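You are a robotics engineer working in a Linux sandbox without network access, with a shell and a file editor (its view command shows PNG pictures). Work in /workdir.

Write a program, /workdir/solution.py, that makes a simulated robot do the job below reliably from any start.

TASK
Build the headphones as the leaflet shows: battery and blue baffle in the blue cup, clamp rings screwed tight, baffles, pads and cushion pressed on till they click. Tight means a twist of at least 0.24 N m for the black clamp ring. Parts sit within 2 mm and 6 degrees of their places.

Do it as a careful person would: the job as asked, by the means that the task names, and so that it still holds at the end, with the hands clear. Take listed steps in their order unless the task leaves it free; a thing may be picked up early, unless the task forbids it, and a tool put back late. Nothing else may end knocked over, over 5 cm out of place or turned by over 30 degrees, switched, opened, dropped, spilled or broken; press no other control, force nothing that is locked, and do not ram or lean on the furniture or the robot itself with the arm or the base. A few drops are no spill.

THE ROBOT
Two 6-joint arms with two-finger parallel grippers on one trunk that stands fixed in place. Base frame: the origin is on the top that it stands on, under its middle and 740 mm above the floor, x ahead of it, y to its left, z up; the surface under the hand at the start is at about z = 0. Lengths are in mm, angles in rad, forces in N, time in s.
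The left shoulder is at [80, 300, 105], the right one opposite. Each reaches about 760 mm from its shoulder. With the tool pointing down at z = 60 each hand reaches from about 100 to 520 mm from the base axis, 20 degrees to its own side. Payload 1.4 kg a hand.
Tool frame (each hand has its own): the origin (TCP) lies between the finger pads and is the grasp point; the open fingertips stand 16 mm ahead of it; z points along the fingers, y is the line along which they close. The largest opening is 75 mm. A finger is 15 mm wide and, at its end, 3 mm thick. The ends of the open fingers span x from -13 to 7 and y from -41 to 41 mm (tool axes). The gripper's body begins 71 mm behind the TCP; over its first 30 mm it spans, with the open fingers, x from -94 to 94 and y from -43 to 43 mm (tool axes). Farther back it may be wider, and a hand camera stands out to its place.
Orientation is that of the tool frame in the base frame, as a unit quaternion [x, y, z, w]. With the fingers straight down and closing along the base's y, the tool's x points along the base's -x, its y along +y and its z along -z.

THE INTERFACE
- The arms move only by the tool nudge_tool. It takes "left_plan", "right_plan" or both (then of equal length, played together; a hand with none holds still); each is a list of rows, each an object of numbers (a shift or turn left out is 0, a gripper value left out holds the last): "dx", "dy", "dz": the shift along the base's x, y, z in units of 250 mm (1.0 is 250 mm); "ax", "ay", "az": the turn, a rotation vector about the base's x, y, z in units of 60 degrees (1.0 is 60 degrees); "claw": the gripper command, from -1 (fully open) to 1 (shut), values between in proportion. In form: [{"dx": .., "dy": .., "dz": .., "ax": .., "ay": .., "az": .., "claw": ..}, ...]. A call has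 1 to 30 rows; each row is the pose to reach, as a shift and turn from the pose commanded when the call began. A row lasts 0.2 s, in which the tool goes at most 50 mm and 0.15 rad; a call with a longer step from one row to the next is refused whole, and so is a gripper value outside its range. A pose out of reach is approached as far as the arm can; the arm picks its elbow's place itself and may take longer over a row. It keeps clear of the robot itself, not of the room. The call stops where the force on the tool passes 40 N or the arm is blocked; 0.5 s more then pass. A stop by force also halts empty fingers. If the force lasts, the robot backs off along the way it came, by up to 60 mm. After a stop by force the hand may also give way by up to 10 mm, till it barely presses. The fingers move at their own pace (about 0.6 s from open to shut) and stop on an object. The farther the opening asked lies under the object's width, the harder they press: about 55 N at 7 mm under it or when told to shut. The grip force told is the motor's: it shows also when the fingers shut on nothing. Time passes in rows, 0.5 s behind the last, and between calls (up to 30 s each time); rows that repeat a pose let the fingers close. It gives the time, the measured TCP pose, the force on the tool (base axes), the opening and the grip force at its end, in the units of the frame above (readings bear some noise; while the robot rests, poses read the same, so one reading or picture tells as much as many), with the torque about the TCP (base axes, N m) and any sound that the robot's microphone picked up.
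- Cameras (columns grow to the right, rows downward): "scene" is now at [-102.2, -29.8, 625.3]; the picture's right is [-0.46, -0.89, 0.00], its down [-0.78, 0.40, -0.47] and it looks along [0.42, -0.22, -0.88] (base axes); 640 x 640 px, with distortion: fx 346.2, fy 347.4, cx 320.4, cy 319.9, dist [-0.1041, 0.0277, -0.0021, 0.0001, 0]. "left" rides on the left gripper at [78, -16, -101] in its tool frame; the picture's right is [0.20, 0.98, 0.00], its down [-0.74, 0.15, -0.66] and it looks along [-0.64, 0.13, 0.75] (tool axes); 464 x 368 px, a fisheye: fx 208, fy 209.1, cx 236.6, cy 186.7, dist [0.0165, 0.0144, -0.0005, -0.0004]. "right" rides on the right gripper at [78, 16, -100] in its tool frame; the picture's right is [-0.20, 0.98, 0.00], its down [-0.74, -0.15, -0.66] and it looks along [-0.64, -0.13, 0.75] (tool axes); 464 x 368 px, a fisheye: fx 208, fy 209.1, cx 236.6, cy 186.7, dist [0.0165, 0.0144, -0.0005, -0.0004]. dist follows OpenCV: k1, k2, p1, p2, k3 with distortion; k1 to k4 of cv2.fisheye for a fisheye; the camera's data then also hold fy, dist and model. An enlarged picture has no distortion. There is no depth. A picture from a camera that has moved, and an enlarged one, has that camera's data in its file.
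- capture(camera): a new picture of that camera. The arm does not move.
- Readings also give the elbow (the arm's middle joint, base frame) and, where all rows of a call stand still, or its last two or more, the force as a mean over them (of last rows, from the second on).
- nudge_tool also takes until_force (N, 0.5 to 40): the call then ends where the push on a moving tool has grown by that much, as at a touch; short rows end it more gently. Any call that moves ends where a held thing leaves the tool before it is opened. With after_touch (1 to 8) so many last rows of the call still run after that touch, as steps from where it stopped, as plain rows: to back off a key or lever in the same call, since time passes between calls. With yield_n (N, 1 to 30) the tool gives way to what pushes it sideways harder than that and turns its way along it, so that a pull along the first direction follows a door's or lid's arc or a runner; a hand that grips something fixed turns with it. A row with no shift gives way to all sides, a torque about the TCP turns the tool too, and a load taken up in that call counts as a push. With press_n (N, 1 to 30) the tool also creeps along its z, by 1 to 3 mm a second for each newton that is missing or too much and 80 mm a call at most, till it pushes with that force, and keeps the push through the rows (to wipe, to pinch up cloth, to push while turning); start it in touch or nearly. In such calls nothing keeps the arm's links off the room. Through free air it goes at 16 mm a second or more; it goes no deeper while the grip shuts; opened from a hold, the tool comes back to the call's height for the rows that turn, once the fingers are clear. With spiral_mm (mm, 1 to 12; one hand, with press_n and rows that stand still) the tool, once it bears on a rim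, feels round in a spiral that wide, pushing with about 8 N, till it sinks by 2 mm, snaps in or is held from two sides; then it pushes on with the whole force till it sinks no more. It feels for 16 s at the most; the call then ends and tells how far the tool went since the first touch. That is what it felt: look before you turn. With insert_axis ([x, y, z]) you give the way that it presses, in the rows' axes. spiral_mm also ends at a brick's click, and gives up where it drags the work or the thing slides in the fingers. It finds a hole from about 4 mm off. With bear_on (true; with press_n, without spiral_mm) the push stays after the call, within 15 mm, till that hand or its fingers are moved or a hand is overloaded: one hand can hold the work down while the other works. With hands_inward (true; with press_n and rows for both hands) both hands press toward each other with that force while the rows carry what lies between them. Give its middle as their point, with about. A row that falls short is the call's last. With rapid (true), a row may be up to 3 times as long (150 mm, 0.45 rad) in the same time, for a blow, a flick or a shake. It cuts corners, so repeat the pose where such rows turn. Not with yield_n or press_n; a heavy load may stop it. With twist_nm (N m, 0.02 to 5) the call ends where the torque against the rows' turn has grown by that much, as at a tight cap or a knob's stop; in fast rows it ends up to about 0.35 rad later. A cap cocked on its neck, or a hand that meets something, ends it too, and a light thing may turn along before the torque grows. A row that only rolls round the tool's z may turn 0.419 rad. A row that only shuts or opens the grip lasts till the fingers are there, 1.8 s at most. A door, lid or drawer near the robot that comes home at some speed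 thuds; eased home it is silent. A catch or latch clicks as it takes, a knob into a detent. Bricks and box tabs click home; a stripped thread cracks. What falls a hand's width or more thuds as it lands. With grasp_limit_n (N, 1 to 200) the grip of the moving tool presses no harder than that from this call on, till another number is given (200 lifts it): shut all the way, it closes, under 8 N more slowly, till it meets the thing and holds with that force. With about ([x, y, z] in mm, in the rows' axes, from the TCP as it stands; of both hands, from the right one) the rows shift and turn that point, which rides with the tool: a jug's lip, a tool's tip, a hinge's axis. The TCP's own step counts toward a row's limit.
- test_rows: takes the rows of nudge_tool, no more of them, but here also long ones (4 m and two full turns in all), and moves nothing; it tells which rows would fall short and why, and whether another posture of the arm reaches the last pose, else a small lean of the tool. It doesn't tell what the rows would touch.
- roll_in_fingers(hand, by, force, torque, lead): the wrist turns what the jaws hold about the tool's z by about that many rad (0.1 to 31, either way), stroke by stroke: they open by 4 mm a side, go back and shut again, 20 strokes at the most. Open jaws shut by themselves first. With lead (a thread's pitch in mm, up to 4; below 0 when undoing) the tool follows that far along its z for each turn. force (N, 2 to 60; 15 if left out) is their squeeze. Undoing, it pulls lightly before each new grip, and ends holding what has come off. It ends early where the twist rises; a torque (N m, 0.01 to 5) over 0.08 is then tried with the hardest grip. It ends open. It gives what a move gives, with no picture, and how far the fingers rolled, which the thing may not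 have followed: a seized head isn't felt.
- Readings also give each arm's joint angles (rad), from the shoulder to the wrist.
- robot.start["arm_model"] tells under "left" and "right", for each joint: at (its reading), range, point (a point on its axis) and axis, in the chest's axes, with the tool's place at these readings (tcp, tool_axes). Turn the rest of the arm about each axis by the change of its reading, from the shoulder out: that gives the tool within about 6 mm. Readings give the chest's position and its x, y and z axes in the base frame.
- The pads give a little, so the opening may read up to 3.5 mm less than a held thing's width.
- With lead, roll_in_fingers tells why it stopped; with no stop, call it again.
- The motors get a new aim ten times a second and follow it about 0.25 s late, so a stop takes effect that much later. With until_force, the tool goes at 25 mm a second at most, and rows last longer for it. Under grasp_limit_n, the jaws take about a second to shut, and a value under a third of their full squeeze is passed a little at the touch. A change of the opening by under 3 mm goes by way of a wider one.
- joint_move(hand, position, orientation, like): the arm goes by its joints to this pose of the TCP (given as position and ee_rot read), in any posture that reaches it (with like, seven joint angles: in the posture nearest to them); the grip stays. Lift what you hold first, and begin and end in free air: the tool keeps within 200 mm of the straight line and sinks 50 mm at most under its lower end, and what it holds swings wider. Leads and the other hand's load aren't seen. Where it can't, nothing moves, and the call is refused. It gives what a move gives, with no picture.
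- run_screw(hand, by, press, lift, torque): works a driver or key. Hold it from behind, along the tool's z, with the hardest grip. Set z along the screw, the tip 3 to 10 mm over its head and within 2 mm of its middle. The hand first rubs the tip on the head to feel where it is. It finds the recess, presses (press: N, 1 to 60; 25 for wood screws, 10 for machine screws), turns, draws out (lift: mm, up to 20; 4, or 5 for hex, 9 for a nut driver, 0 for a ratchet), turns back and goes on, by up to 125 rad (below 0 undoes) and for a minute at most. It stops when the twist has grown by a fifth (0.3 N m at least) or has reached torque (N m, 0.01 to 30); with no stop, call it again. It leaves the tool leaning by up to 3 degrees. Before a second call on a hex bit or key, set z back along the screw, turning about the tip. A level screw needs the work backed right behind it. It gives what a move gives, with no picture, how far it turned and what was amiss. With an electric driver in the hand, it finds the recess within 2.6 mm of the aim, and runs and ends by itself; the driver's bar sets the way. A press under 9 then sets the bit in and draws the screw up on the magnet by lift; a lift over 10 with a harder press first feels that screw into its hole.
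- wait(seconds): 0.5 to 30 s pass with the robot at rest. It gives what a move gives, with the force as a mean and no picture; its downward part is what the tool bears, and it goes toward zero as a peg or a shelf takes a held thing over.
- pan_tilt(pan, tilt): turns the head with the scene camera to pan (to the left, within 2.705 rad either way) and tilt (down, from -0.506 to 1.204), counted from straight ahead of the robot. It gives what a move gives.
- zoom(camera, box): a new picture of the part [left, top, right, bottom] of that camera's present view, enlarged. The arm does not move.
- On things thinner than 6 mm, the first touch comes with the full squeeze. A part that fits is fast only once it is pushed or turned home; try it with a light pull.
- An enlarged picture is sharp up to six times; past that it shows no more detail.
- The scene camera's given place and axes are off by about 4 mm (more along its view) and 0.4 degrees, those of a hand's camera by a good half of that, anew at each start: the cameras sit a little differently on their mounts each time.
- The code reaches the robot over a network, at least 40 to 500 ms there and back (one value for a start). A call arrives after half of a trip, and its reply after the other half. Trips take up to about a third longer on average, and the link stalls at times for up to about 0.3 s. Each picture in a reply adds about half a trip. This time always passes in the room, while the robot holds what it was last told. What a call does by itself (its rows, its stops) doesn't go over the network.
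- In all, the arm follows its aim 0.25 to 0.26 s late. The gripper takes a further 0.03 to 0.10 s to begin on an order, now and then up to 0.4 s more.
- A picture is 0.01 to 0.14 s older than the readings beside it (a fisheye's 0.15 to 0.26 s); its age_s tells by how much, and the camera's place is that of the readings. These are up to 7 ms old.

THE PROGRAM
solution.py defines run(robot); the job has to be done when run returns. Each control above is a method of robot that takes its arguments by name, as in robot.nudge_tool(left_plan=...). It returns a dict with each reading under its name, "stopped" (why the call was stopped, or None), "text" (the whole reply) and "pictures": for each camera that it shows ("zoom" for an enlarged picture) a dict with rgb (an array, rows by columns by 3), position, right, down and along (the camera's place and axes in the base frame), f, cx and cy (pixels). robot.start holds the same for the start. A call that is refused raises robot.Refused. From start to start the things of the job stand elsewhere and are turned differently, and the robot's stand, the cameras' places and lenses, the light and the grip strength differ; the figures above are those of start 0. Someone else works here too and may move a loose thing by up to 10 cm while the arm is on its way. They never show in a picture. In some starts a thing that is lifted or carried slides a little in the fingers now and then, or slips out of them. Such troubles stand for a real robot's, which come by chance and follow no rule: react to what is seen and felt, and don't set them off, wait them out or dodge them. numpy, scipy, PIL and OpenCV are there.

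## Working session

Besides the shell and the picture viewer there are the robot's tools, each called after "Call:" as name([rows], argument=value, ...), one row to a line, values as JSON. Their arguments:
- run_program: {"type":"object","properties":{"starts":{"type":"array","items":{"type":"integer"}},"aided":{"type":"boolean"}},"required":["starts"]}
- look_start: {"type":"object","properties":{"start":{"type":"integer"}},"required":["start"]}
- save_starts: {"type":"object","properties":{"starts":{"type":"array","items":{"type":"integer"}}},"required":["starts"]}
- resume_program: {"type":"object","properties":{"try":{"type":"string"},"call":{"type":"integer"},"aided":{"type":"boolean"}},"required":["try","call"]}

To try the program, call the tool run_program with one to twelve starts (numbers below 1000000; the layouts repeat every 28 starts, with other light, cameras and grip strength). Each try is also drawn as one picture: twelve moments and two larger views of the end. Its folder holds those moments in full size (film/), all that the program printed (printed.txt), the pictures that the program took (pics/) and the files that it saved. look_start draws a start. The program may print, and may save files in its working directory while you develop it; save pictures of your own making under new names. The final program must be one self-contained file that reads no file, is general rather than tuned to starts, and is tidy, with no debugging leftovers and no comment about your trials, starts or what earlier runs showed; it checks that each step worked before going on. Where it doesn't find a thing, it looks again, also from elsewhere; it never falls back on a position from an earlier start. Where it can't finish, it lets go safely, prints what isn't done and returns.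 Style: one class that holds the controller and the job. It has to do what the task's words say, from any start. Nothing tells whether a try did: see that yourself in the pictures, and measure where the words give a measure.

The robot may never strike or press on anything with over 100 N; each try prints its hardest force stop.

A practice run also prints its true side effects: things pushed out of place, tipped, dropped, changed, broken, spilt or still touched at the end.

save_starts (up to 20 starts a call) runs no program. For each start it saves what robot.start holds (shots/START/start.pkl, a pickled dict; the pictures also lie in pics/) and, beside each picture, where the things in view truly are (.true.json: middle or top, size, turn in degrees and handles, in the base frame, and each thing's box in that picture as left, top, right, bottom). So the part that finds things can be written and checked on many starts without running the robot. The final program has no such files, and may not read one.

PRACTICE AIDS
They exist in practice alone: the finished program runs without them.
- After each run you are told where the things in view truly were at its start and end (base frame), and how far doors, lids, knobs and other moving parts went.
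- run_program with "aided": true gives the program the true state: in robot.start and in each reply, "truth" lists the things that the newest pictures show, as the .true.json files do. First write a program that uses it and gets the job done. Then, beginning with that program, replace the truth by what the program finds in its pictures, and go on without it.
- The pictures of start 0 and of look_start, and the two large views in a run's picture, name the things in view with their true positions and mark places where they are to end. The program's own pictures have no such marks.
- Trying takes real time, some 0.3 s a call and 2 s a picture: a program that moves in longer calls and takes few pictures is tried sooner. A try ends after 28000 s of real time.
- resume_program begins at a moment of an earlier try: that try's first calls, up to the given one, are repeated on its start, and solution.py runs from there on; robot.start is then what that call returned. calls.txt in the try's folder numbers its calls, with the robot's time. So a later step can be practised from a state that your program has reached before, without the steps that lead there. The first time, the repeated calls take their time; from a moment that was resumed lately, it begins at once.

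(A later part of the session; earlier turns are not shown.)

```bash
cd /workdir && cat src/30_vision.py src/40_kin.py src/50_arm.py
```

```text
# ---------------------------------------------------------------- vision

RAY = np.array([.4, .8, 1.3, 2, 3, 4.5, 6.5, 9, 12, 15, 18, 21, 25, 29, 34, 40, 48, 58, 70])
RAY = np.r_[-RAY[::-1], 0, RAY]
HOPS = np.random.default_rng(0).normal(size=(12, 6))
FIRM = 6                                                    # the colour step, per pixel, of an edge that counts in full


def camera_pose(lens):
    return axes_pose(lens['position'], [lens[axis] for axis in ('right', 'down', 'along')])


def project(view, points):
    """Pixels of world points in a view."""
    x, y, z = np.moveaxis(carry(inv(view.pose), points), -1, 0)
    lens = view.lens
    if lens.get('model') == 'fisheye':
        r = np.hypot(x, y) + 1e-9
        angle = np.arctan2(r, z)
        gain = angle * np.polyval([*lens['dist'][::-1], 1], angle ** 2) / r
        x, y = x * gain, y * gain
    else:
        x, y = x / np.maximum(z, 1), y / np.maximum(z, 1)
    if lens.get('model') == 'radial':
        k1, k2, p1, p2, k3 = lens['dist']
        r2 = np.minimum(x * x + y * y, 2.5)
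        gain = np.polyval([k3, k2, k1, 1], r2)
        x, y = x * gain + 2 * p1 * x * y + p2 * (r2 + 2 * x * x), y * gain + p1 * (r2 + 2 * y * y) + 2 * p2 * x * y
    return np.stack([lens['f'] * x + lens['cx'], lens.get('fy', lens['f']) * y + lens['cy']], -1)


def sample(image, pixels):
    flat = pixels.astype(np.float32).reshape(-1, pixels.shape[-2], 2)
    values = cv2.remap(image, flat[..., 0], flat[..., 1], cv2.INTER_LINEAR, borderMode=cv2.BORDER_REPLICATE)
    return values.reshape(pixels.shape[:-1] + image.shape[2:])


def in_frame(view, pixels, margin=3):
    return ((pixels > margin) & (pixels < np.array(view.rgb.shape[1::-1]) - 1 - margin)).all(-1)


def blocker(model, T):
    return lambda points: distances(model, carry(inv(T), points)).min(0) - .5


def unblocked(view, points):
    """Which world points none of the view's blockers (signed distance functions) hides."""
    toward = unit(view.pose[:3, 3] - points)
    rays = points[:, None] + toward[:, None] * np.r_[1.5:60:2.5, 60:120:5, 120:250:8][:, None]
    free = np.ones(len(points), bool)
    for gaps in view.blockers:
        free &= gaps(rays).min(1) > .4
    return free


def outline(view, model, T, most=400):
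    """The edges of a shape at pose T that show: rows of (point, tangent, colour step across the edge)."""
    edges = model.edges[in_frame(view, project(view, carry(T, model.edges[:, :3])), -50)]
    edges = edges[np.linspace(0, len(edges) - 1, min(len(edges), 2 * most)).astype(int)]
    core, tangent, face1, face2, rho = np.split(edges, [3, 6, 9, 12], axis=1)
    sight = unit(core - carry(inv(T), view.pose[:3, 3]))
    side = unit(np.cross(tangent, sight))
    flip = np.where(dot(side, face1 + face2) < 0, -1, 1)[:, None]
    side, tangent = side * flip, tangent * flip
    keep = (rho[:, 0] == 0) | (np.minimum(dot(side, face1), dot(side, face2)) > -.02)
    point, tangent, side, sight = (core + rho * side)[keep], tangent[keep], side[keep], sight[keep]
    rays = (point[:, None] + side[:, None] * np.array([[-.5], [.06], [.5]]))[:, :, None]
    gaps = distances(model, rays + sight[:, None, None] * RAY[:, None])
    inside = gaps.min(0) < 0
    first, hit = inside.argmax(-1), inside.any(-1)
    tint = model.tints[np.take_along_axis(gaps.argmin(0), first[..., None], -1)[..., 0]] * hit[..., None]
    rows = np.c_[point, tangent, unit(tint[:, 0] - tint[:, 2])][~hit[:, 1] | (RAY[first[:, 1]] > -.7)]
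    world = carry(T, rows[:, :3])
    return rows[in_frame(view, project(view, world)) & unblocked(view, world)]


def edge_pixels(view, rows, T):
    """Pixels of outline rows, and the unit normals there that point away from the solid."""
    pixels = project(view, carry(T, rows[:, :3]))
    along = unit(project(view, carry(T, rows[:, :3] + .1 * rows[:, 3:6])) - pixels)
    return pixels, np.c_[along[:, 1], -along[:, 0]]


def contrast(step, expected):
    """How strongly a colour step agrees with the expected one (any step counts where none is expected)."""
    return np.where(expected.any(-1), dot(step, expected), norm(step, axis=-1) * .58)


def find_edges(view, rows, T, reach):
    """The best edge within reach pixels of each outline point: its pixel, its normal and its strength."""
    pixels, normal = edge_pixels(view, rows, T)
    offsets = np.arange(-reach - 1.5, reach + 1.51, .5)
    colours = sample(view.rgb, pixels[:, None] + offsets[:, None] * normal[:, None])
    strength = contrast(colours[:, :-2] - colours[:, 2:], rows[:, None, 6:9])
    before, here, after = strength[:, :-2], strength[:, 1:-1], strength[:, 2:]
    offsets = offsets[2:-2]
    peaks = np.maximum(here, 0) * ((here >= before) & (here >= after))
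    best = np.arange(len(rows)), (np.sqrt(peaks) * np.exp(-(offsets / reach) ** 2 / 2)).argmax(1)
    bend = np.minimum(before[best] - 2 * here[best] + after[best], -1e-6)
    offset = offsets[best[1]] + .5 * np.clip(.5 * (before[best] - after[best]) / bend, -1, 1)
    return pixels + offset[:, None] * normal, normal, peaks[best]


def fit(view, model, start, prior, reaches=(8, 5, 3, 2, 1.5), mean=None, most=400):
    """Refines the pose of a shape (or an outline) on a view.  prior is the covariance of its twist about mean."""
    mean = start if mean is None else mean
    x, weight = twist(inv(mean) @ start), inv(prior)
    nudges = np.diag([.01] * 3 + [1e-4] * 3)
    for turn, reach in enumerate(reaches):
        T = mean @ pose(x[:3], x[3:])
        if turn % 2 == 0:
            rows = outline(view, model, T, most) if isinstance(model, Record) else model
        if len(rows) < 12:
            return Record(pose=start, score=0., count=0, info=np.zeros((6, 6)))
        found, normal, strength = find_edges(view, rows, T, reach)
        ok = strength > 1.5
        trials = np.array([carry(mean @ pose(y[:3], y[3:]), rows[ok, :3]) for y in [x, *(x + nudges)]])
        misses = dot(project(view, trials) - found[ok], normal[ok])
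        miss, slope = misses[0], (misses[1:] - misses[0]).T / np.diag(nudges)
        for width in reach, reach / 2, reach / 4, reach / 4:
            trust = 1 / (1 + (miss / max(width, .4)) ** 2) / max(width, 1) ** 2
            info = slope.T @ (slope * trust[:, None])
            step = -np.linalg.solve(info + weight, slope.T @ (trust * miss) + weight @ x)
            x, miss = x + step, miss + slope @ step
    count = np.minimum(strength[ok] / FIRM, 1) @ (abs(miss) < .8)
    return Record(pose=mean @ pose(x[:3], x[3:]), score=count / len(rows), count=count, info=info)


def slide(view, model, T, reach):
    """The pose, shifted across the line of sight by up to reach mm, at which the outline meets most edges, and how
    well it does there."""
    rows = outline(view, model, T, 110) if isinstance(model, Record) else model
    if len(rows) < 12:
        return T, 0.
    middle = carry(T, rows[:, :3].mean(0))
    sight = unit(middle - view.pose[:3, 3])
    across = view.pose[:3, :2].T - np.outer(view.pose[:3, :2].T @ sight, sight)
    slope = (project(view, middle + across) - project(view, middle)).T
    reach = reach * norm(slope, axis=0).mean()
    stride = max(1, round(reach / 20))
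    if stride not in view.softened:
        view.softened[stride] = cv2.GaussianBlur(view.rgb, (0, 0), stride)
    pixels, normal = edge_pixels(view, rows, T)
    steps = np.arange(-reach, reach + .1, stride)
    shifts = np.stack(np.meshgrid(steps, steps), -1).reshape(-1, 1, 2)
    inner, outer = (sample(view.softened[stride], pixels + shifts + side * normal) for side in (-stride, stride))
    merit = np.clip(contrast(inner - outer, rows[:, 6:9]) / 8, -1, 1).mean(1)
    return pose(np.linalg.solve(slope, shifts[merit.argmax(), 0]) @ across) @ T, merit.max()


def locate(view, kind, guesses, reach, sigmas, enough=0.):
    """Fits a part to a view, from the likeliest of some guesses at its pose, each good to reach mm and to sigmas.
    A fit that doesn't score enough may have caught on wrong edges, and is tried again from nearby."""
    prior = spread(*sigmas[:5], sigmas[5] if kind.symmetry < ROUND else 1e-4)
    guesses = [T for T in guesses if kind.symmetry < ROUND or unit(view.pose[:3, 3] - T[:3, 3]) @ T[:3, 2] > .3] or guesses
    starts = sorted((slide(view, kind.model, T, reach) for T in guesses), key=lambda start: -start[1])
    fits = [(fit(view, kind.model, T, prior, reaches, most=150), T)
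            for T, _ in starts[:4 + len(starts) // 15] for reaches in ((10, 7, 5, 3, 2, 1.5), (4, 3, 2, 1.5))]
    best, T = max(fits, key=lambda entry: entry[0].score)
    for hop in HOPS * np.sqrt(np.diag(prior)):
        if best.score < enough:
            start = slide(view, kind.model, best.pose @ pose(hop[:3], hop[3:]), reach)[0]
            other = fit(view, kind.model, start, prior, (16, 10, 7, 5, 3, 2, 1.5), mean=T, most=150)
            best = other if other.score > best.score + .02 else best
    return fit(view, kind.model, best.pose, prior, (3, 2, 1.5), mean=T)


def favour(view, kind, found, T, sigmas):
    """The fit of a part that keeps within sigmas of a pose to be expected, unless the fit found is clearly better."""
    bound = fit(view, kind.model, T, spread(*sigmas), (6, 4, 3, 2, 1.5))
    return bound if bound.score > found.score - .1 else found


def levelled(kind, T):
    """The pose of a part turned about its middle till it lies flat."""
    return pose(carry(T, kind.middle)) @ yaw(np.arctan2(T[1, 0] - T[0, 1], T[0, 0] + T[1, 1])) @ pose(-kind.middle)


def on_board(board, points):
    return (abs(carry(inv(board), points)[..., :2] - GROUND.solids[0].box[:2].mean(1))
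            < np.diff(GROUND.solids[0].box[:2])[:, 0] / 2).all(-1)


def likely_spots(view, kind, points, board=None):
    """Points, the best first, whose colour against that round them is a part's; with how much it is, up to 1."""
    angles = np.arange(12) * pi / 6
    inner, outer = (points[:, None] + radius * np.c_[np.cos(angles), np.sin(angles), 0 * angles]
                    for radius in (kind.girth, kind.radius * 1.1 + 6))
    expected = kind.colour if board is None else kind.colour - TABLE * ~on_board(board, outer)[..., None]
    step = np.log(sample(view.rgb, project(view, inner)) + 12) - np.log(sample(view.rgb, project(view, outer)) + 12)
    miss, whole = (norm(v - .8 * v.mean(-1, keepdims=True), axis=-1) for v in (step - expected, expected))
    likeness = np.sort(1 - miss / (whole + .03), axis=1)[:, 3:].mean(1)
    while len(points) and likeness.max() > .45:
        near = norm(points - points[likeness.argmax()], axis=1) < kind.radius * 1.5
        yield points[near & (likeness > .8 * likeness.max())].mean(0), likeness.max()
        likeness[near] = 0


# ---------------------------------------------------------------- kinematics

JOINTS = [0, 1, 3, 4, 5, 6]                                 # the real ones among the seven angles read
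SLACK = np.array([5, 12, 12, 6, 6, 6]) * 1e-3               # how far friction keeps each joint behind its command
STIFFNESS = np.array([90, 90, 90, 10, 10, 10]) * 1e3        # of the joints, in N mm a rad
LEVER = np.array([1, 1, 1, 150, 150, 150])                  # weighs turns against shifts


def make_chain(model, chest):
    points, axes = np.array(model['point'])[JOINTS] + chest, unit(np.array(model['axis'], float)[JOINTS])
    screws = np.zeros((6, 4, 4))
    screws[:, :3, :3] = np.cross(np.eye(3), axes[:, None])
    screws[:, :3, 3] = np.cross(points, axes)
    return Record(points=points, axes=axes, screws=screws, at=np.array(model['at'])[JOINTS], base=points[0, :2],
                  limits=np.array(model['range'])[JOINTS], tool=axes_pose(model['tcp'] + chest, model['tool_axes']))


def link_poses(chain, q):
    angles = (np.asarray(q) - chain.at)[..., None, None]
    links = np.eye(4) + np.sin(angles) * chain.screws + (1 - np.cos(angles)) * (chain.screws @ chain.screws)
    for joint in range(1, 6):
        links[..., joint, :, :] = links[..., joint - 1, :, :] @ links[..., joint, :, :]
    return links, dot(links[..., :3, :3], chain.points[:, None]) + links[..., :3, 3]


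def forward(chain, q, jacobian=False):
    """Tool poses at joint angles (one set or many)."""
    links, points = link_poses(chain, q)
    T = links[..., 5, :, :] @ chain.tool
    if not jacobian:
        return T
    axes = dot(links[..., :3, :3], chain.axes[:, None])
    return T, np.swapaxes(np.concatenate([np.cross(axes, T[..., None, :3, 3] - points), axes], -1), -1, -2)


def skeleton(chain, q):
    """Six points along the middle of each of an arm's links, from its base on."""
    points = link_poses(chain, q)[1]
    along = points[..., :-1, None, :] + np.diff(points, axis=-2)[..., None, :] * np.arange(1, 7)[:, None] / 6
    return along.reshape(points.shape[:-2] + (30, 3))


def inverse(chain, T, q=None):
    """Joint angles for tool poses, and how far they stay inside their limits (below 0: out of reach)."""
    rounds = 14 if q is None else 7
    if q is None:
        x, y = np.moveaxis(T[..., :2, 3] - 130 * T[..., :2, 2] - chain.base, -1, 0)
        q = np.zeros(x.shape + (6,)) + [0, .6, 1.2, 1, pi / 2, 0]
        q[..., 0] = np.arctan2(y, x) * np.sign(chain.axes[0, 2])
    for _ in range(rounds):
        here, slope = forward(chain, q, True)
        miss, slope = change(here, T) * LEVER, slope * LEVER[:, None]
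        back = np.swapaxes(slope, -1, -2)
        step = np.linalg.solve(back @ slope + 10 * np.eye(6), back @ miss[..., None])[..., 0]
        q = q + step / np.maximum(1, abs(step).max(-1, keepdims=True) / .6)
    room, short = np.minimum(q - chain.limits[:, 0], chain.limits[:, 1] - q).min(-1), norm(miss, axis=-1)
    return q, np.minimum(room, np.where(short < .5, 1, -.03 - short / 80))


# ---------------------------------------------------------------- the controller and the job

Setback = RuntimeError                                      # a step didn't work; it is tried anew from a fresh look

# An arm's error is: joint offsets (6), a shift of its base (3), and a local rest at the tool (6).
ARM_SIGMAS = [.015] * 3 + [.05] * 3 + [5, 5, 3] + [.7] * 3 + [.003] * 3
SEEN_SIGMAS = 5, 5, 4, .06, .06, .15                        # how well a loose part's pose is known before a close look


class HeadphoneBuilder:
    def __init__(self, robot):
        self.robot = robot
        self.readings = robot.start
        self.error = np.zeros(33)           # of both arms, then the frame's shift and turn between its blocks
        self.doubt = np.zeros((33, 33))     # the covariance of these
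        self.arms = [self.make_arm('left', 1, slice(0, 15)), self.make_arm('right', -1, slice(15, 30))]
        self.read(robot.start)
        self.board = None                   # where the frame's middle was first seen
        self.leaflet = None
        self.loose = []                     # the parts found that aren't built in yet
        self.models = dict(BARE)            # the shape of each place with what it holds
        self.steps = list(STEPS)            # what is left to do
        self.clicked = True                 # False while a click is waited for
        self.shunned = []                   # (arm, tool pose) that didn't work in this step

    def make_arm(self, name, side, span):
        start = self.robot.start
        chain = make_chain(start['arm_model'][name], np.array(start['chest position']))
        lens = start['pictures'][name]
        tie = np.eye(15)                    # the base shift makes up for most of what the offsets do to the tool
        tie[6:9, :6] = -forward(chain, chain.at, True)[1][:3]
        self.doubt[span, span] = tie @ spread(*ARM_SIGMAS) @ tie.T
        return Record(name=name, side=side, span=span, chain=chain, lens=lens, aim=None, adrift=True, q=None, home=None,
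                      mount=inv(self.read_pose(name)) @ camera_pose(lens), lead=np.zeros(6), opening=75.,
                      part=None, held=None, width=None, fingers=.6, calibrated=False)

    # ------------------------------------------------------------ readings

    def read_pose(self, name):
        turn = Rotation.from_quat(self.readings[name + '_ee_rot']).as_rotvec()
        return pose(self.readings[name + '_position'], turn)

    def read(self, reply):
        """Takes in a reply.  The tool's position is told more finely than the joints, so it refines them."""
        self.readings = reply
        for arm in self.arms:
            q = np.array(reply[arm.name + '_joint angles'])[JOINTS]
            here, slope = forward(arm.chain, q, True)
            arm.q = q + np.linalg.pinv(slope[:3]) @ (reply[arm.name + '_position'] - here[:3, 3])
            arm.opening = reply[arm.name + '_grip_width']

    def call(self, control, **arguments):
        try:
            reply = getattr(self.robot, control)(**arguments)
        except self.robot.Refused as refusal:
            raise Setback(f'{control} was refused: {refusal}')
        if 'left_position' in reply:
            self.read(reply)
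        heard = str(reply.get('heard'))
        if 'snap' in heard or 'pop' in heard:
            self.clicked = heard.rfind('snap') > heard.rfind('pop')
        return reply

    def tool(self, arm, q=None, error=None):
        """True pose of the tool at joint readings."""
        q, error = arm.q if q is None else q, (self.error if error is None else error)[arm.span]
        return pose(error[6:9]) @ forward(arm.chain, q + error[:6]) @ pose(error[9:12], error[12:])

    def joints(self, arm, T, near=None):
        """Joint readings at which the tool truly has the poses T, and the room left to the joints' limits."""
        error = self.error[arm.span]
        T = pose(-error[6:9]) @ T @ inv(pose(error[9:12], error[12:]))
        q, room = inverse(arm.chain, T, None if near is None else near + error[:6])
        q = q - error[:6]
        return q, np.minimum(room, np.minimum(q - arm.chain.limits[:, 0], arm.chain.limits[:, 1] - q).min(-1))

    def frame_pose(self, error=None):
        x, y, angle = (self.error if error is None else error)[30:]
        return self.board @ pose((x, y, 0), (0, 0, angle))

    def place_pose(self, place):
        return self.frame_pose() @ PLACES[place]

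    def place_at(self, point):
        return next((place for place in PLACES if norm((point - self.place_pose(place)[:3, 3])[:2]) < 35), None)

    # ------------------------------------------------------------ motion

    def rows(self, arm, poses):
        steps = change(arm.aim, poses)
        for last, turn in zip(steps[:-1, 3:], steps[1:, 3:]):
            if norm(turn - last) > pi:      # past half a turn, keep going the same way round
                turn -= 2 * pi * unit(turn)
        steps /= [250] * 3 + [pi / 3] * 3
        return [dict(zip(('dx', 'dy', 'dz', 'ax', 'ay', 'az'), step.tolist())) for step in steps]

    def shift(self, arm, step):
        """Moves by a step from the commanded pose, even where that isn't known."""
        rows = [dict(zip(('dx', 'dy', 'dz'), (np.array(step) * k / 5 / 250).tolist())) for k in range(1, 6)]
        self.call('nudge_tool', **{arm.name + '_plan': rows})
        arm.adrift = True

    def anchor(self, arm):
        """Makes the commanded pose known again, where the arm is; only in free air.  An arm that is too near to
        the robot or too far out for that first moves toward the middle of its range."""
        for tries_left in range(4, -1, -1):
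            T = forward(arm.chain, arm.q)
            try:
                self.call('joint_move', hand=arm.name, position=T[:3, 3].tolist(),
                          orientation=Rotation.from_matrix(T[:3, :3]).as_quat().tolist())
                arm.aim, arm.adrift = T, False
                return
            except Setback:
                if not tries_left:
                    raise
                out = T[:2, 3] - arm.chain.base
                self.shift(arm, (*unit(out) * np.sign(250 - norm(out)) * 14, 6))

    def command(self, arm, commands, **options):
        """Plays joint commands, one to a row.  Tells whether a twist ended them; any other stop is a setback."""
        poses = []
        for T in forward(arm.chain, np.clip(commands, *(arm.chain.limits + [.004, -.004]).T)):
            last = poses[-1] if poses else arm.aim
            step = change(last, T)
            count = int(max(norm(step[:3]) / 48, norm(step[3:]) / .145)) + 1
            poses += [moved(last, step * (k + 1) / count) for k in range(count)]
        while poses:
            turned = norm(change(arm.aim, np.array(poses[:30]))[:, 3:], axis=1)
            count = int(np.cumprod(turned < 2.9).sum())
            rows = self.rows(arm, np.array(poses[:count]))
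            reply = self.call('nudge_tool', **{arm.name + '_plan': rows}, **options)
            arm.aim, poses = poses[count - 1], poses[count:]
            if reply['stopped'] or any('out of reach' in key for key in reply):
                arm.aim = forward(arm.chain, arm.q)
                if 'torque grew' in str(reply['stopped']):
                    return True
                arm.adrift = True
                raise Setback(f'the {arm.name} arm stopped short: {reply["stopped"] or "out of reach"}')
        return False

    def follow(self, arm, path, push=0., **options):
        """Takes the joints along a path, each led by as much as friction holds it back and as much as it yields
        while the tool presses down with push N."""
        commands, last = [], arm.q
        for q, yielding in zip(path, forward(arm.chain, path, True)[1][:, 2] / STIFFNESS):
            arm.lead = np.clip(arm.lead + (q - last) / .0008, -1, 1)
            commands.append(q + arm.lead * SLACK * .7 - push * yielding)
            last = q
        return self.command(arm, np.array(commands), **options)

    def trace(self, arm, poses):
        """Joint path from here through tool poses."""
        path = [arm.q]
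        for T in poses:
            path.append(self.joints(arm, T, path[-1])[0])
        return np.array(path[1:])

    def glide(self, arm, T, speed):
        """Moves straight, at speed mm a row and slower at the end."""
        start = self.tool(arm)
        step = change(start, T)
        count = int(norm(step * LEVER) / speed * 1.5) + 1
        shares = np.sin(np.arange(1, count + 1) / count * pi / 2)
        self.follow(arm, self.trace(arm, [moved(start, step * share) for share in shares]))

    def settle(self, arm, T, tolerance=1.):
        """Creeps on to a tool pose if the fingertips aren't within tolerance of their place."""
        for _ in range(2):
            if norm((carry(self.tool(arm), TIP) - carry(T, TIP)) * [1, 1, .6]) > tolerance:
                self.follow(arm, self.trace(arm, [T, T]))

    def relax(self, arm):
        """Stops pressing."""
        arm.lead = np.zeros(6)
        self.command(arm, np.array([arm.q] * 2))

    def wiggle(self, arm, T, top, bottom):
        """Sinks slowly from top to bottom mm over a tool pose while the soft wrist circles, less so at the end.
        That shakes off much of the joints' friction, and lets a part find its way past a rim."""
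        heights = np.arange(top, bottom, -.3)
        angles, radii = np.arange(len(heights)) * 2 * pi / 5, np.interp(heights - bottom, (1, 3, 3.5, 5), (0, 1, 1, 2.2))
        path = self.trace(arm, [pose((0, 0, z)) @ T for z in heights])
        levers = norm(forward(arm.chain, path[0], True)[1][:2, 3:5], axis=0)
        arm.lead = np.clip((path[-1] - path[0]) / .002, -1, 1) * [1, 1, 1, 0, 0, 1]
        path[:, 3:5] += np.c_[np.cos(angles), np.sin(angles)] * radii[:, None] / levers
        self.command(arm, path + arm.lead * SLACK * .4)

    def jaws(self, arm, opening, force=200):
        """Moves the fingers alone."""
        self.call('nudge_tool', **{arm.name + '_plan': [{'claw': claw(opening)}]}, grasp_limit_n=force)
```

```bash
cd /workdir && cat src/60_plan.py src/70_look.py
```

```text
    # ------------------------------------------------------------ planning

    def fixed(self):
        """Shapes and poses of the board's fixtures and of the frame with what it holds."""
        things = [(FIXTURES, self.board)] + [(self.models[place], self.place_pose(place)) for place in PLACES]
        return things + [(POCKET, self.place_pose(place)) for place in TINT]

    def obstacles(self, but=None):
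        return self.fixed() + [(part.kind.model, part.pose) for part in self.loose if part is not but]

    def clearance(self, points, but=None):
        """Least distances of sets of points from the table and the board, and from the things on them."""
        ground = np.minimum(points[..., 2], distances(GROUND, carry(inv(self.board), points))[0]).min(-1)
        gaps = np.full(points.shape[:-1], 20.)
        low = points[..., 2] < 100
        for model, T in self.obstacles(but):
            local = carry(inv(T), points[low])
            near = norm(local[:, :2], axis=1) < model.reach + 20
            gap = np.full(len(local), 20.)
            gap[near] = distances(model, local[near]).min(0)
            gaps[low] = np.minimum(gaps[low], gap)
        return ground, gaps.min(-1)

    def posts(self, but=None):
        """Rows of x, y, top and radius of upright cylinders round everything that stands on the board or the table."""
        posts = [np.c_[carry(T, model.cylinders[:, [0, 1, 3]]), model.cylinders[:, 2]] for model, T in self.fixed()]
        for part in self.loose:
            if part is not but:
                points, at = carry(part.pose, part.kind.skin), middle(part)[:2]
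                posts.append([*at, points[:, 2].max(), norm(points[:, :2] - at, axis=1).max()])
        return np.vstack(posts)

    def lack(self, points, but=None, margin=12):
        """How much higher points would have to be to pass over everything."""
        posts, points = self.posts(but), points[points[..., 2] < 110]
        over = norm(points[:, None, :2] - posts[:, :2], axis=-1) < posts[:, 3] + margin
        return np.max(np.maximum((over * posts[:, 2]).max(1), BOARD_TOP + 4) + margin - points[:, 2], initial=-99)

    def leeway(self, arm, q, opening):
        """How much room an arm has at joint angles: its hand to the leaflet and the sides of the room; and the least
        of the other gaps: of its links to those, of its hand to the robot, and to the other arm at its home."""
        links, other = skeleton(arm.chain, q), self.arms[arm.side > 0]
        tool = self.tool(arm, q)
        of_hand, of_links = (np.min([distances(model, carry(inv(T), points)).min(0).min(-1) for model, T in
                                     ((ROOM, self.board), (LEAFLET, self.leaflet))], 0)
                             for points in (carry(tool, hand_points(opening)), links))
        whole = np.concatenate([carry(tool, HAND_BODY), links], -2)
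        gaps = [of_links - 45, self.own_gap(arm, q, opening) + 7, nearest(whole, self.body(other, other.home)) - 45]
        return np.array([of_hand, np.min(gaps, 0)])

    def own_gap(self, arm, q, opening):
        """The gap between a hand and the trunk or the two lowest links of its arm."""
        balls = (HAND_BALLS[:, :3] + np.outer(HAND_BALLS[:, 4], [0, 1 - opening / 75, 0])) * [1, -arm.side, 1]
        balls = carry(forward(arm.chain, q), balls)
        to_links = norm(balls[..., None, :] - skeleton(arm.chain, q)[..., None, :12, :], axis=-1).min(-1) - 37
        return (np.minimum(distances(TRUNK, balls).min(0), to_links) - HAND_BALLS[:, 3]).min(-1)

    def body(self, arm, q):
        """Points on an arm and its hand."""
        return np.vstack([skeleton(arm.chain, q), carry(self.tool(arm, q), HAND_BODY)])

    def strain(self, arm, poses, opening, but=None, snug=0, rise=RISE):
        """How awkward tool poses are to take, coming from rise mm higher.  From HOPELESS on, they won't do.
        snug is by how much the hand may come nearer to things than usual."""
        q, room = self.joints(arm, poses)
        raised, room_above = self.joints(arm, backed_off(poses, rise), q)
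        room = np.minimum(room, room_above + .025)
        cost = np.full(room.shape, np.inf)
        ok = (room > .045 - .0075 * snug) & ~self.is_shunned(arm, poses)
        if ok.any():
            poses, q, room = poses[ok], q[ok], room[ok]
            ground, gap = self.clearance(carry(poses, hand_points(opening)), but)
            leeway = self.leeway(arm, np.array([q, raised[ok]]), opening).min((0, 1))
            out = norm(poses[:, :2, 3] - arm.chain.base, axis=-1)
            hits = np.max([.5 - ground, 1.2 - gap, (8 - leeway) / 2], 0) - snug
            terms = [(6 - gap) / (4 if snug else 2), (60 - leeway) / 25, (20 - leeway) / 6, (.25 - room) / .15,
                     (out - 380) / 80, tilt(poses @ pose(turn=(pi, 0, 0))) / .4, abs(q[:, 5]) / 2.5, (.2 - gap) * 3]
            cost[ok] = np.square(np.maximum(terms, 0)).sum(0) + (hits > 0) * (HOPELESS + 10 * hits)
        return cost

    def is_shunned(self, arm, poses):
        gaps = [norm(change(T, poses) * LEVER, axis=-1) for other, T in self.shunned if other is arm]
        return np.min(gaps, 0) < 25 if gaps else np.zeros(poses.shape[:-2], bool)

    def grips(self, kind, start, but, extreme=False):
        """For each arm and grip that can take a part at start: the tool's poses on it, and how awkward each is.  A cant
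        tips the closing line while the fingers go round the part, which then tips with them as they shut."""
        pitches, found = np.arange(-12, 13) / 10 if extreme else np.arange(-4, 5) / 5, []
        for arm, (grip, width), cant in product(self.arms, kind.grips, (0, -.25, .25) if extreme else [0]):
            if tilt(start @ grip) < 1.1:
                holds = np.array([symmetries(kind) @ grip_pose(grip, pitch) for pitch in pitches])
                tip = pose(TIP, (cant, 0, 0)) @ pose(-TIP)
                costs = self.strain(arm, start @ holds @ tip, width + 10, but) + 30 * abs(cant)
                ok = costs.min(1) < HOPELESS
                found += [Record(arm=arm, grip=grip, width=width, tip=tip, start=start, holds=holds[ok], costs=costs[ok],
                                 pitches=pitches[ok])] * ok.any().item()
        return found

    def options(self, grips, goal, but):
        """The ways in which some grips can set their part down at goal, best first.  Pitching the hand toward its
        camera spoils the view."""
        found = []
        for way in grips:
            if tilt(goal @ way.grip) < 1.15:
                places = self.strain(way.arm, goal @ way.holds, way.width + 3, but, .7).min(1)
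                costs = way.costs + (places + (way.pitches.clip(0) / .25) ** 2)[:, None]
                ok = costs < HOPELESS
                found += [Record(arm=way.arm, hold=hold, tip=way.tip, width=way.width, pick=pick, cost=cost,
                                 pose=way.start @ hold, rise=RISE, opening=way.width + 10)
                          for hold, pick, cost in zip(way.holds[ok] @ way.tip, way.costs[ok], costs[ok])]
        return sorted(found, key=lambda option: option.cost)

    def rest(self, kind, T):
        """A pose raised or lowered until the part lies on the board or the table, or at its height in a cup."""
        points = carry(T, kind.skin)
        over = distances(GROUND, carry(inv(self.board), points) * [1, 1, 0] - [0, 0, 6]) < 0
        ground = (over * (BOARD_TOP + GROUND.cylinders[:, 3:])).max(0)
        seat = kind.seat[2, 3] * (self.place_at(carry(T, kind.middle)) in TINT)
        return pose((0, 0, seat + (ground - points[:, 2]).max())) @ T

    def free_spots(self, part):
        """Points of the board with room for a part and the fingers round it, the nearest to the part first."""
        spots = carry(self.board, np.array([(x, y, 0) for x in range(-120, 120, 20) for y in range(-340, 341, 20)]))
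        posts = self.posts(part)
        room = (norm(spots[:, None, :2] - posts[:, :2], axis=-1) - posts[:, 3]).min(1)
        spots = spots[room > min(part.kind.radius + 22, np.sort(room)[-12])]
        return spots[norm(spots - part.pose[:3, 3], axis=1).argsort()]

    def stopover(self, part, goal):
        """The best pose on the board to which one grip can bring a part, for another to take it on toward its goal:
        one in which it rights itself by a step; failing that, just as it lies now."""
        kind, found = part.kind, [Record(cost=np.inf, pose=None, options=[])]
        spots = self.free_spots(part)
        spots = spots[np.linspace(0, len(spots) - 1, 14).astype(int)]
        righted = pose(turn=(0, kind.leans[nearest_lean(kind, part.pose)[0]], 0))
        fallen = pose(turn=(0, nearest_lean(kind, righted)[0], 0))
        for extreme, (before, after) in product((False, True), ((righted, fallen), (part.pose, part.pose))):
            grips = self.grips(kind, part.pose, part, extreme)
            angles = np.arange(1 if kind.symmetry == ROUND and before is righted else 8) * pi / 4
            for spot, angle in product(spots, angles):
                T, lying = (self.rest(kind, pose(spot) @ yaw(angle) @ pose(-carry(turn, kind.middle)) @ turn)
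                            for turn in (before, after))
                first = self.options(grips, pose((0, 0, 1.5)) @ T, part)
                second = first and self.options(self.grips(kind, lying, part), goal if tilt(lying) < 1.1 else lying, part)
                if second:
                    cost = first[0].cost + second[0].cost + norm(spot - part.pose[:3, 3]) / 300
                    found.append(Record(cost=cost, pose=T, options=first))
            if len(found) > 1:
                break
        return min(found, key=lambda stop: stop.cost)

    def ways(self, part, goal):
        """The grips to take on a part, best first, and the stopover that they lead to (None: they lead to its goal).
        A part that lies askew or awkwardly is rather laid flat in a handy spot first, for a surer grip."""
        options = self.options(self.grips(part.kind, part.pose, part), goal, part)
        askew = nearest_lean(part.kind, part.pose)[1] > .15
        cost = options[0].cost + 10 * askew if options else np.inf
        if cost > 7:
            stop = self.stopover(part, goal)
            if stop.cost + 3 < cost:
                return stop.options, stop.pose
        return options, None

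    def route(self, arm, goal, pull, aside):
        """Joint path up, across over everything and down to the joint angles goal.  Its middle is drawn toward the
        arm's base by pull mm, and away from the arm's side of the room by aside mm."""
        ends = np.array([arm.q, goal])
        body = hand_points(max(arm.opening, 40))
        if arm.part:
            body = np.vstack([body, carry(arm.held, arm.part.kind.skin[::len(arm.part.kind.skin) // 80 + 1])])
        tips = self.tool(arm, ends)
        tops, raised_tips = ends, tips.copy()
        for _ in range(2):
            between = self.tool(arm, np.linspace(*tops, 20))
            length = norm(change(between[:-1], between[1:]) * LEVER * [1, 1, 1, 2, 2, 2], axis=1).sum()
            shares = np.linspace(0, 1, int((length + 2 * np.hypot(pull, aside)) / 28) + 2)
            shares = (shares + (1 - np.cos(shares * pi)) / 2)[:, None] / 2
            across = tops[0] + shares * (tops[1] - tops[0])
            level = self.tool(arm, across)
            detour = pull * unit(level[:, :2, 3] - arm.chain.base) + [0, aside * arm.side]
            level[:, :2, 3] -= detour * np.sin(shares * pi)
            level[:, 2, 3] = tips[:, 2, 3].min()
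            height = level[0, 2, 3] + self.lack(carry(level, body), arm.part)
            raised_tips[:, 2, 3] = np.maximum(tips[:, 2, 3], height)
            level[:, 2, 3] = raised_tips[0, 2, 3] + shares[:, 0] * np.diff(raised_tips[:, 2, 3])
            across, room = self.joints(arm, level, across)
            if room.min() < -.3:
                return None
            across = np.clip(across, *(arm.chain.limits + [.02, -.02]).T)
            tops = across[[0, -1]]
        up, down = (np.linspace(a, b, 2 + int(rise / 20))[1:] for a, b, rise in
                    zip((arm.q, tops[1]), (tops[0], goal), (raised_tips - tips)[:, 2, 3]))
        return np.vstack([up, across[1:], down])

    def objection(self, arm, path):
        """What the robot says against a joint path, if anything."""
        text = self.call('test_rows', **{arm.name + '_plan': self.rows(arm, forward(arm.chain, path))})['text']
        return text if 'fall short' in text else ''

    def plan(self, arm, T, then):
        """A joint path to a tool pose, from which the pose then is in reach, or None if there is no clear one."""
        goal, room = self.joints(arm, T)
        last = [goal, self.joints(arm, then, goal)[0]]
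        for pull, aside in DETOURS if room > 0 else ():
            path = self.route(arm, goal, pull, aside)
            if path is None:
                continue
            hand, rest = self.leeway(arm, path, arm.opening)
            if hand.min() > min(26, hand[0], hand[-1]) - 6 and rest.min() > min(26, *rest[:3], *rest[-3:]) - 6:
                objection = self.objection(arm, np.vstack([path[:-1:len(path) // 12 + 1], last]))
                if not objection:
                    return path
                if 'no clear posture' in objection:
                    break
        return None

    def travel(self, choices):
        """Goes over the first of some choices (of an arm, a pose for it and its fingers' opening) to which there is a
        way, as far above it as that choice's rise, and returns it."""
        for _, choice in zip(range(25), (choice for choice in choices if not self.is_shunned(choice.arm, choice.pose))):
            arm = choice.arm
            self.park(self.arms[arm.side > 0])
            if not arm.part and abs(arm.opening - choice.opening) > 3:
                self.jaws(arm, choice.opening)
            path = self.plan(arm, backed_off(choice.pose, choice.rise), choice.pose)
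            if path is not None:
                self.follow(arm, path)
                return choice
            self.shunned.append((arm, choice.pose))
        raise Setback('no way for the arm to get there')

    def ranked(self, arm, poses, costs, rise=0):
        return [Record(arm=arm, pose=poses[k], cost=costs[k], rise=rise, opening=75)
                for k in costs.argsort() if costs[k] < HOPELESS]

    def make_homes(self):
        """Chooses where each arm waits: as far out to its side as the room allows."""
        for arm in self.arms:
            angle = arm.side * np.arcsin(np.clip(arm.side * self.board[1, 3] + 130, -30, 230) / 230)
            T = pose((*arm.chain.base, 110), (0, 0, angle)) @ pose((230, 0, 0)) @ grip_pose(np.eye(4), 0)
            arm.home = self.joints(arm, T)[0]

    def park(self, arm):
        T = self.tool(arm, arm.home)
        if norm(change(self.tool(arm), T) * LEVER) > 30:
            path = self.plan(arm, T, T)
            if path is None:
                raise Setback(f'no way back for the {arm.name} arm')
            self.follow(arm, path)

    def hover(self, arms, point, distances=(65,), roll=0.):
        """Brings one of some arms to where its camera sees a point well, its wrist rolled by about roll."""
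        poses = np.array([pose(point) @ yaw(k * pi / 8) @ grip_pose(np.eye(4), pitch) @ pose((0, 0, -distance))
                          for distance in distances for pitch in np.arange(-3, 4) / 4 for k in range(16)])
        choices = []
        for arm in arms:
            costs = self.strain(arm, pose((0, 0, -20)) @ poses, 75, rise=20) + norm(poses[:, :3, 3] - point, axis=1) / 40
            costs += np.square((self.joints(arm, poses)[0][:, 5] - roll) / (.4 if roll else 2))
            choices += self.ranked(arm, poses, costs)
        return self.travel(sorted(choices, key=lambda choice: choice.cost)).arm


    # ------------------------------------------------------------ looking

    def picture(self, camera, view, point=None, radius=None):
        """A new picture from the camera of a view: all of it, or enlarged on a ball round a point."""
        if point is None:
            lens = self.call('capture', camera=camera)['pictures'][camera]
        else:
            size = np.array(view.lens['rgb'].shape[1::-1])
            half = min(radius * view.lens['f'] / norm(point - view.pose[:3, 3]), size.min() / 2)
            middle = np.clip(project(view, point), half, size - half)
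            box = np.r_[middle - half, middle + half].round().astype(int).tolist()
            lens = self.call('zoom', camera=camera, box=box)['pictures']['zoom']
        return Record(lens=lens, pose=camera_pose(lens) if camera == 'scene' else view.pose, blockers=[],
                      softened={}, rgb=cv2.GaussianBlur(lens['rgb'].astype(np.float32), (0, 0), .7))

    def look(self, arm, point=None, radius=None):
        """A picture from a hand."""
        view = self.picture(arm.name, Record(lens=arm.lens, pose=self.tool(arm) @ arm.mount), point, radius)
        view.blockers = [lambda points: hand_distance(carry(arm.mount @ inv(view.pose), points), arm.opening) - .6]
        return view

    def face(self, point):
        """Turns the head toward a point and takes a picture."""
        x, y, z = point - self.robot.start['pictures']['scene']['position'] * [1, 0, 1]
        self.call('pan_tilt', pan=float(np.arctan2(y, x + 60)), tilt=float(min(np.arctan2(-z, np.hypot(x, y)), 1.2)))
        return self.picture('scene', None)

    def find_fingers(self, arm):
        """Corrects the camera's place on the hand by where it sees the open fingertips, till that is done well."""
        if arm.fingers < .85:
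            T, rows = self.tool(arm), tip_outline(75)
            view = self.look(arm, carry(T, TIP / 2), 52)
            starts = [slide(view, rows, pose(depth * view.pose[:3, 2]) @ T, 9)[0] for depth in range(-8, 9, 4)]
            found = max((fit(view, rows, start, spread(3, 3, 4, .003, .003, .003), (5, 3, 2, 1.5), mean=T)
                         for start in starts), key=lambda found: found.score)
            if found.score > arm.fingers:
                arm.mount, arm.fingers = inv(found.pose) @ view.pose, found.score
        return arm.fingers > .6

    def forget(self, arm, share):
        """The local rest of an arm's error changes as the arm moves: lets go of a share of it."""
        local, keep = slice(arm.span.stop - 6, arm.span.stop), np.ones(33)
        keep[local] = 1 - share
        self.error, self.doubt = self.error * keep, self.doubt * np.outer(keep, keep)
        self.doubt[local, local] += spread(*ARM_SIGMAS[9:]) * (1 - (1 - share) ** 2)

    def fix(self, arm, view):
        """Corrects the errors of an arm and of the frame by where the arm's view shows the frame."""
        T, model, tool = self.frame_pose(), frame_shape(self.models), self.tool(arm)
        slope = np.array([twist(inv(T) @ tool @ inv(self.tool(arm, error=error)) @ self.frame_pose(error))
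                          for error in self.error + 1e-4 * np.eye(33)]).T / 1e-4
        prior, rows = slope @ self.doubt @ slope.T, outline(view, model, T)
        reach = 5 + 2 * np.sqrt(np.diag(prior) @ [1, 1, 0, 0, 0, 100 ** 2])
        depths = np.outer((-8, 0, 8) if reach > 15 else [0], view.pose[:3, 2])
        starts = [T] + [slide(view, rows, pose(depth) @ T, reach)[0] for depth in depths]
        if prior[5, 5] > .012 ** 2:         # one cup alone leaves the turn about it open
            cup = min(PLACES.values(), key=lambda place: norm((T @ place - tool)[:2, 3]))
            starts += [start @ cup @ yaw(k * .04) @ inv(cup) for start in starts[:2] for k in range(-5, 6) if k]
        found = max((fit(view, rows, start, prior * 4, reaches, mean=T) for start in starts
                     for reaches in ((8, 5, 3, 2, 1.5), (3, 2, 1.5))), key=lambda found: found.score)
        found = fit(view, model, found.pose, prior, (2, 1.5), mean=T)
        if found.score < .45 or found.count < 25:
            return False
        gain = self.doubt @ slope.T @ inv(prior)
        self.error = self.error + gain @ twist(inv(T) @ found.pose)
        self.doubt = self.doubt - gain @ (prior - inv(inv(prior) + found.info)) @ gain.T
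        view.pose = self.tool(arm) @ arm.mount
        return True

    def watch(self, arm, place, share, part=None):
        """Fixes the frame by a close view of a place, after a wide one if the arm has moved much or the place is
        the band, which looks the same all along.  Returns the close view, and whether the frame was made out."""
        fixed = False
        for close in (False, True) if share == 1 or place == 'band' else (True,):
            self.forget(arm, .3 if fixed else share)
            point = carry(self.place_pose(place), OVER) if close else None
            view = self.look(arm, point, 90 if place == 'band' else 60)
            if part:
                view.blockers.append(blocker(part.kind.model, self.tool(arm) @ arm.held if arm.part else part.pose))
            fixed |= self.fix(arm, view)
        del view.blockers[1:]
        if not fixed:
            self.doubt[30:, 30:] += spread(2, 2, .02)
        return view, fixed

    def calibrate(self, arm):
        """Learns how an arm and its camera truly stand, from views of the cups in several postures."""
        near, far = sorted(TINT, key=lambda place: norm(self.place_pose(place)[:2, 3] - arm.chain.base))
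        fixes = 0
        for place, roll in (near, .01), (far, .8), (near, -.9), (far, -.5), (near, .6):
            point = carry(self.place_pose(place), OVER)
            try:
                self.hover([arm], point, (65, 110, 170), roll)
            except Setback:
                self.recover()
                continue
            self.forget(arm, 1)
            if self.find_fingers(arm) and self.fix(arm, self.look(arm, point, 60 if fixes else 85)):
                fixes += 1
                self.fix(arm, self.look(arm))
            if fixes == 3:
                arm.calibrated = True
                return
        raise Setback(f'the {arm.name} hand does not make out the cups')

    def surroundings(self, part):
        """What may hide a part."""
        return [blocker(model, T) for model, T in self.obstacles(part)[1:] if norm(T[:3, 3] - middle(part)) < 110]

    def see(self, arm, part):
        """Finds a loose part from close by.  Returns its pose as the arm sees it."""
        kind = part.kind
        view = self.look(arm, middle(part), kind.radius + 22)
        view.blockers += self.surroundings(part)
        found = locate(view, kind, [part.pose], 14, SEEN_SIGMAS, .82)
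        if found.score < .7 or not part.sure:
            other = locate(view, kind, self.guesses(kind, middle(part)), 14, SEEN_SIGMAS, .82)
            found = other if other.score > found.score + .04 * part.sure else found
        if found.score < .45:
            self.drop(part)
            self.search(self.look(arm), self.table_points(middle(part) - 130, middle(part) + 130))
            raise Setback(f'the {part.name} is not where it was')
        if tilt(found.pose) < .1:
            found = favour(view, kind, found, levelled(kind, found.pose), (5, 5, 5, .003, .003, .05))
        seen = aligned(kind, found.pose, part.pose)
        lying = self.rest(kind, seen)
        propped = (seen - lying)[2, 3] > 10 or self.place_at(middle(part))
        part.pose, part.sure, part.merit = seen if propped else lying, True, 2
        return seen

    def feel(self, arm):
        if abs(arm.opening + 1 - arm.width) > 5:
            raise Setback(f'the {arm.part.name} is not in the fingers')

    def check_hold(self, arm, view):
        """Notices if the part in a hand has slid or swung between the fingers."""
        self.feel(arm)
        part, tool = arm.part, self.tool(arm)
        part.pose = tool @ arm.held
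        view.blockers += self.surroundings(part)
        found = locate(view, part.kind, [part.pose], 6, (1.5, 1.5, 1.5, .05, .05, .05))
        if 0 < found.score < .4:
            swung = [tool @ pose(TIP, (0, angle, 0)) @ pose(-TIP) @ arm.held for angle in np.arange(-6, 7) / 4]
            found = locate(view, part.kind, swung, 12, (3, 3, 3, .1, .1, .1))
        clear = found.score > .5 and found.count > 15
        if clear and favour(view, part.kind, found, part.pose, (.1, .1, .1, .002, .002, .002)) is found:
            slid = norm(change(aligned(part.kind, part.pose, found.pose), found.pose) * LEVER)
            part.pose, arm.held = found.pose, inv(tool) @ found.pose
            if slid > 35:
                raise Setback(f'the {part.name} has slid in the fingers')

    def sight(self, arm, place, share):
        """Looks at a place and at the part held over it.  Returns the tool's pose at which that part is seated."""
        kind = arm.part.kind
        view, fixed = self.watch(arm, place, share, arm.part)
        self.check_hold(arm, view)
        if not fixed and share == 1:
            raise Setback(f'the place of the {arm.part.name} is not to be made out')
        return aligned(kind, self.place_pose(place) @ kind.seat, self.tool(arm) @ arm.held) @ inv(arm.held)

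    def examine(self, arm, part, place, share):
        """Finds how a part lies at its place.  Tells whether it is seated there."""
        kind = part.kind
        view = self.watch(arm, place, share, part)[0]
        view.blockers += self.surroundings(part)
        seat = aligned(kind, self.place_pose(place) @ kind.seat @ pose((0, 0, kind.proud)), part.pose)
        found = locate(view, kind, [part.pose, seat, pose((0, 0, kind.entry)) @ seat], 6, (2, 2, 2, .05, .05, .05))
        found = favour(view, kind, found, seat, (1, 1, .05, .002, .002, .02))
        part.pose, part.sure = found.pose, found.score > .4
        off = change(aligned(kind, seat, found.pose), found.pose)
        return part.sure and max(norm(off[:2]) / kind.play, off[2] / (1.2 + kind.proud / 3), norm(off[3:]) / .06) < 1
```

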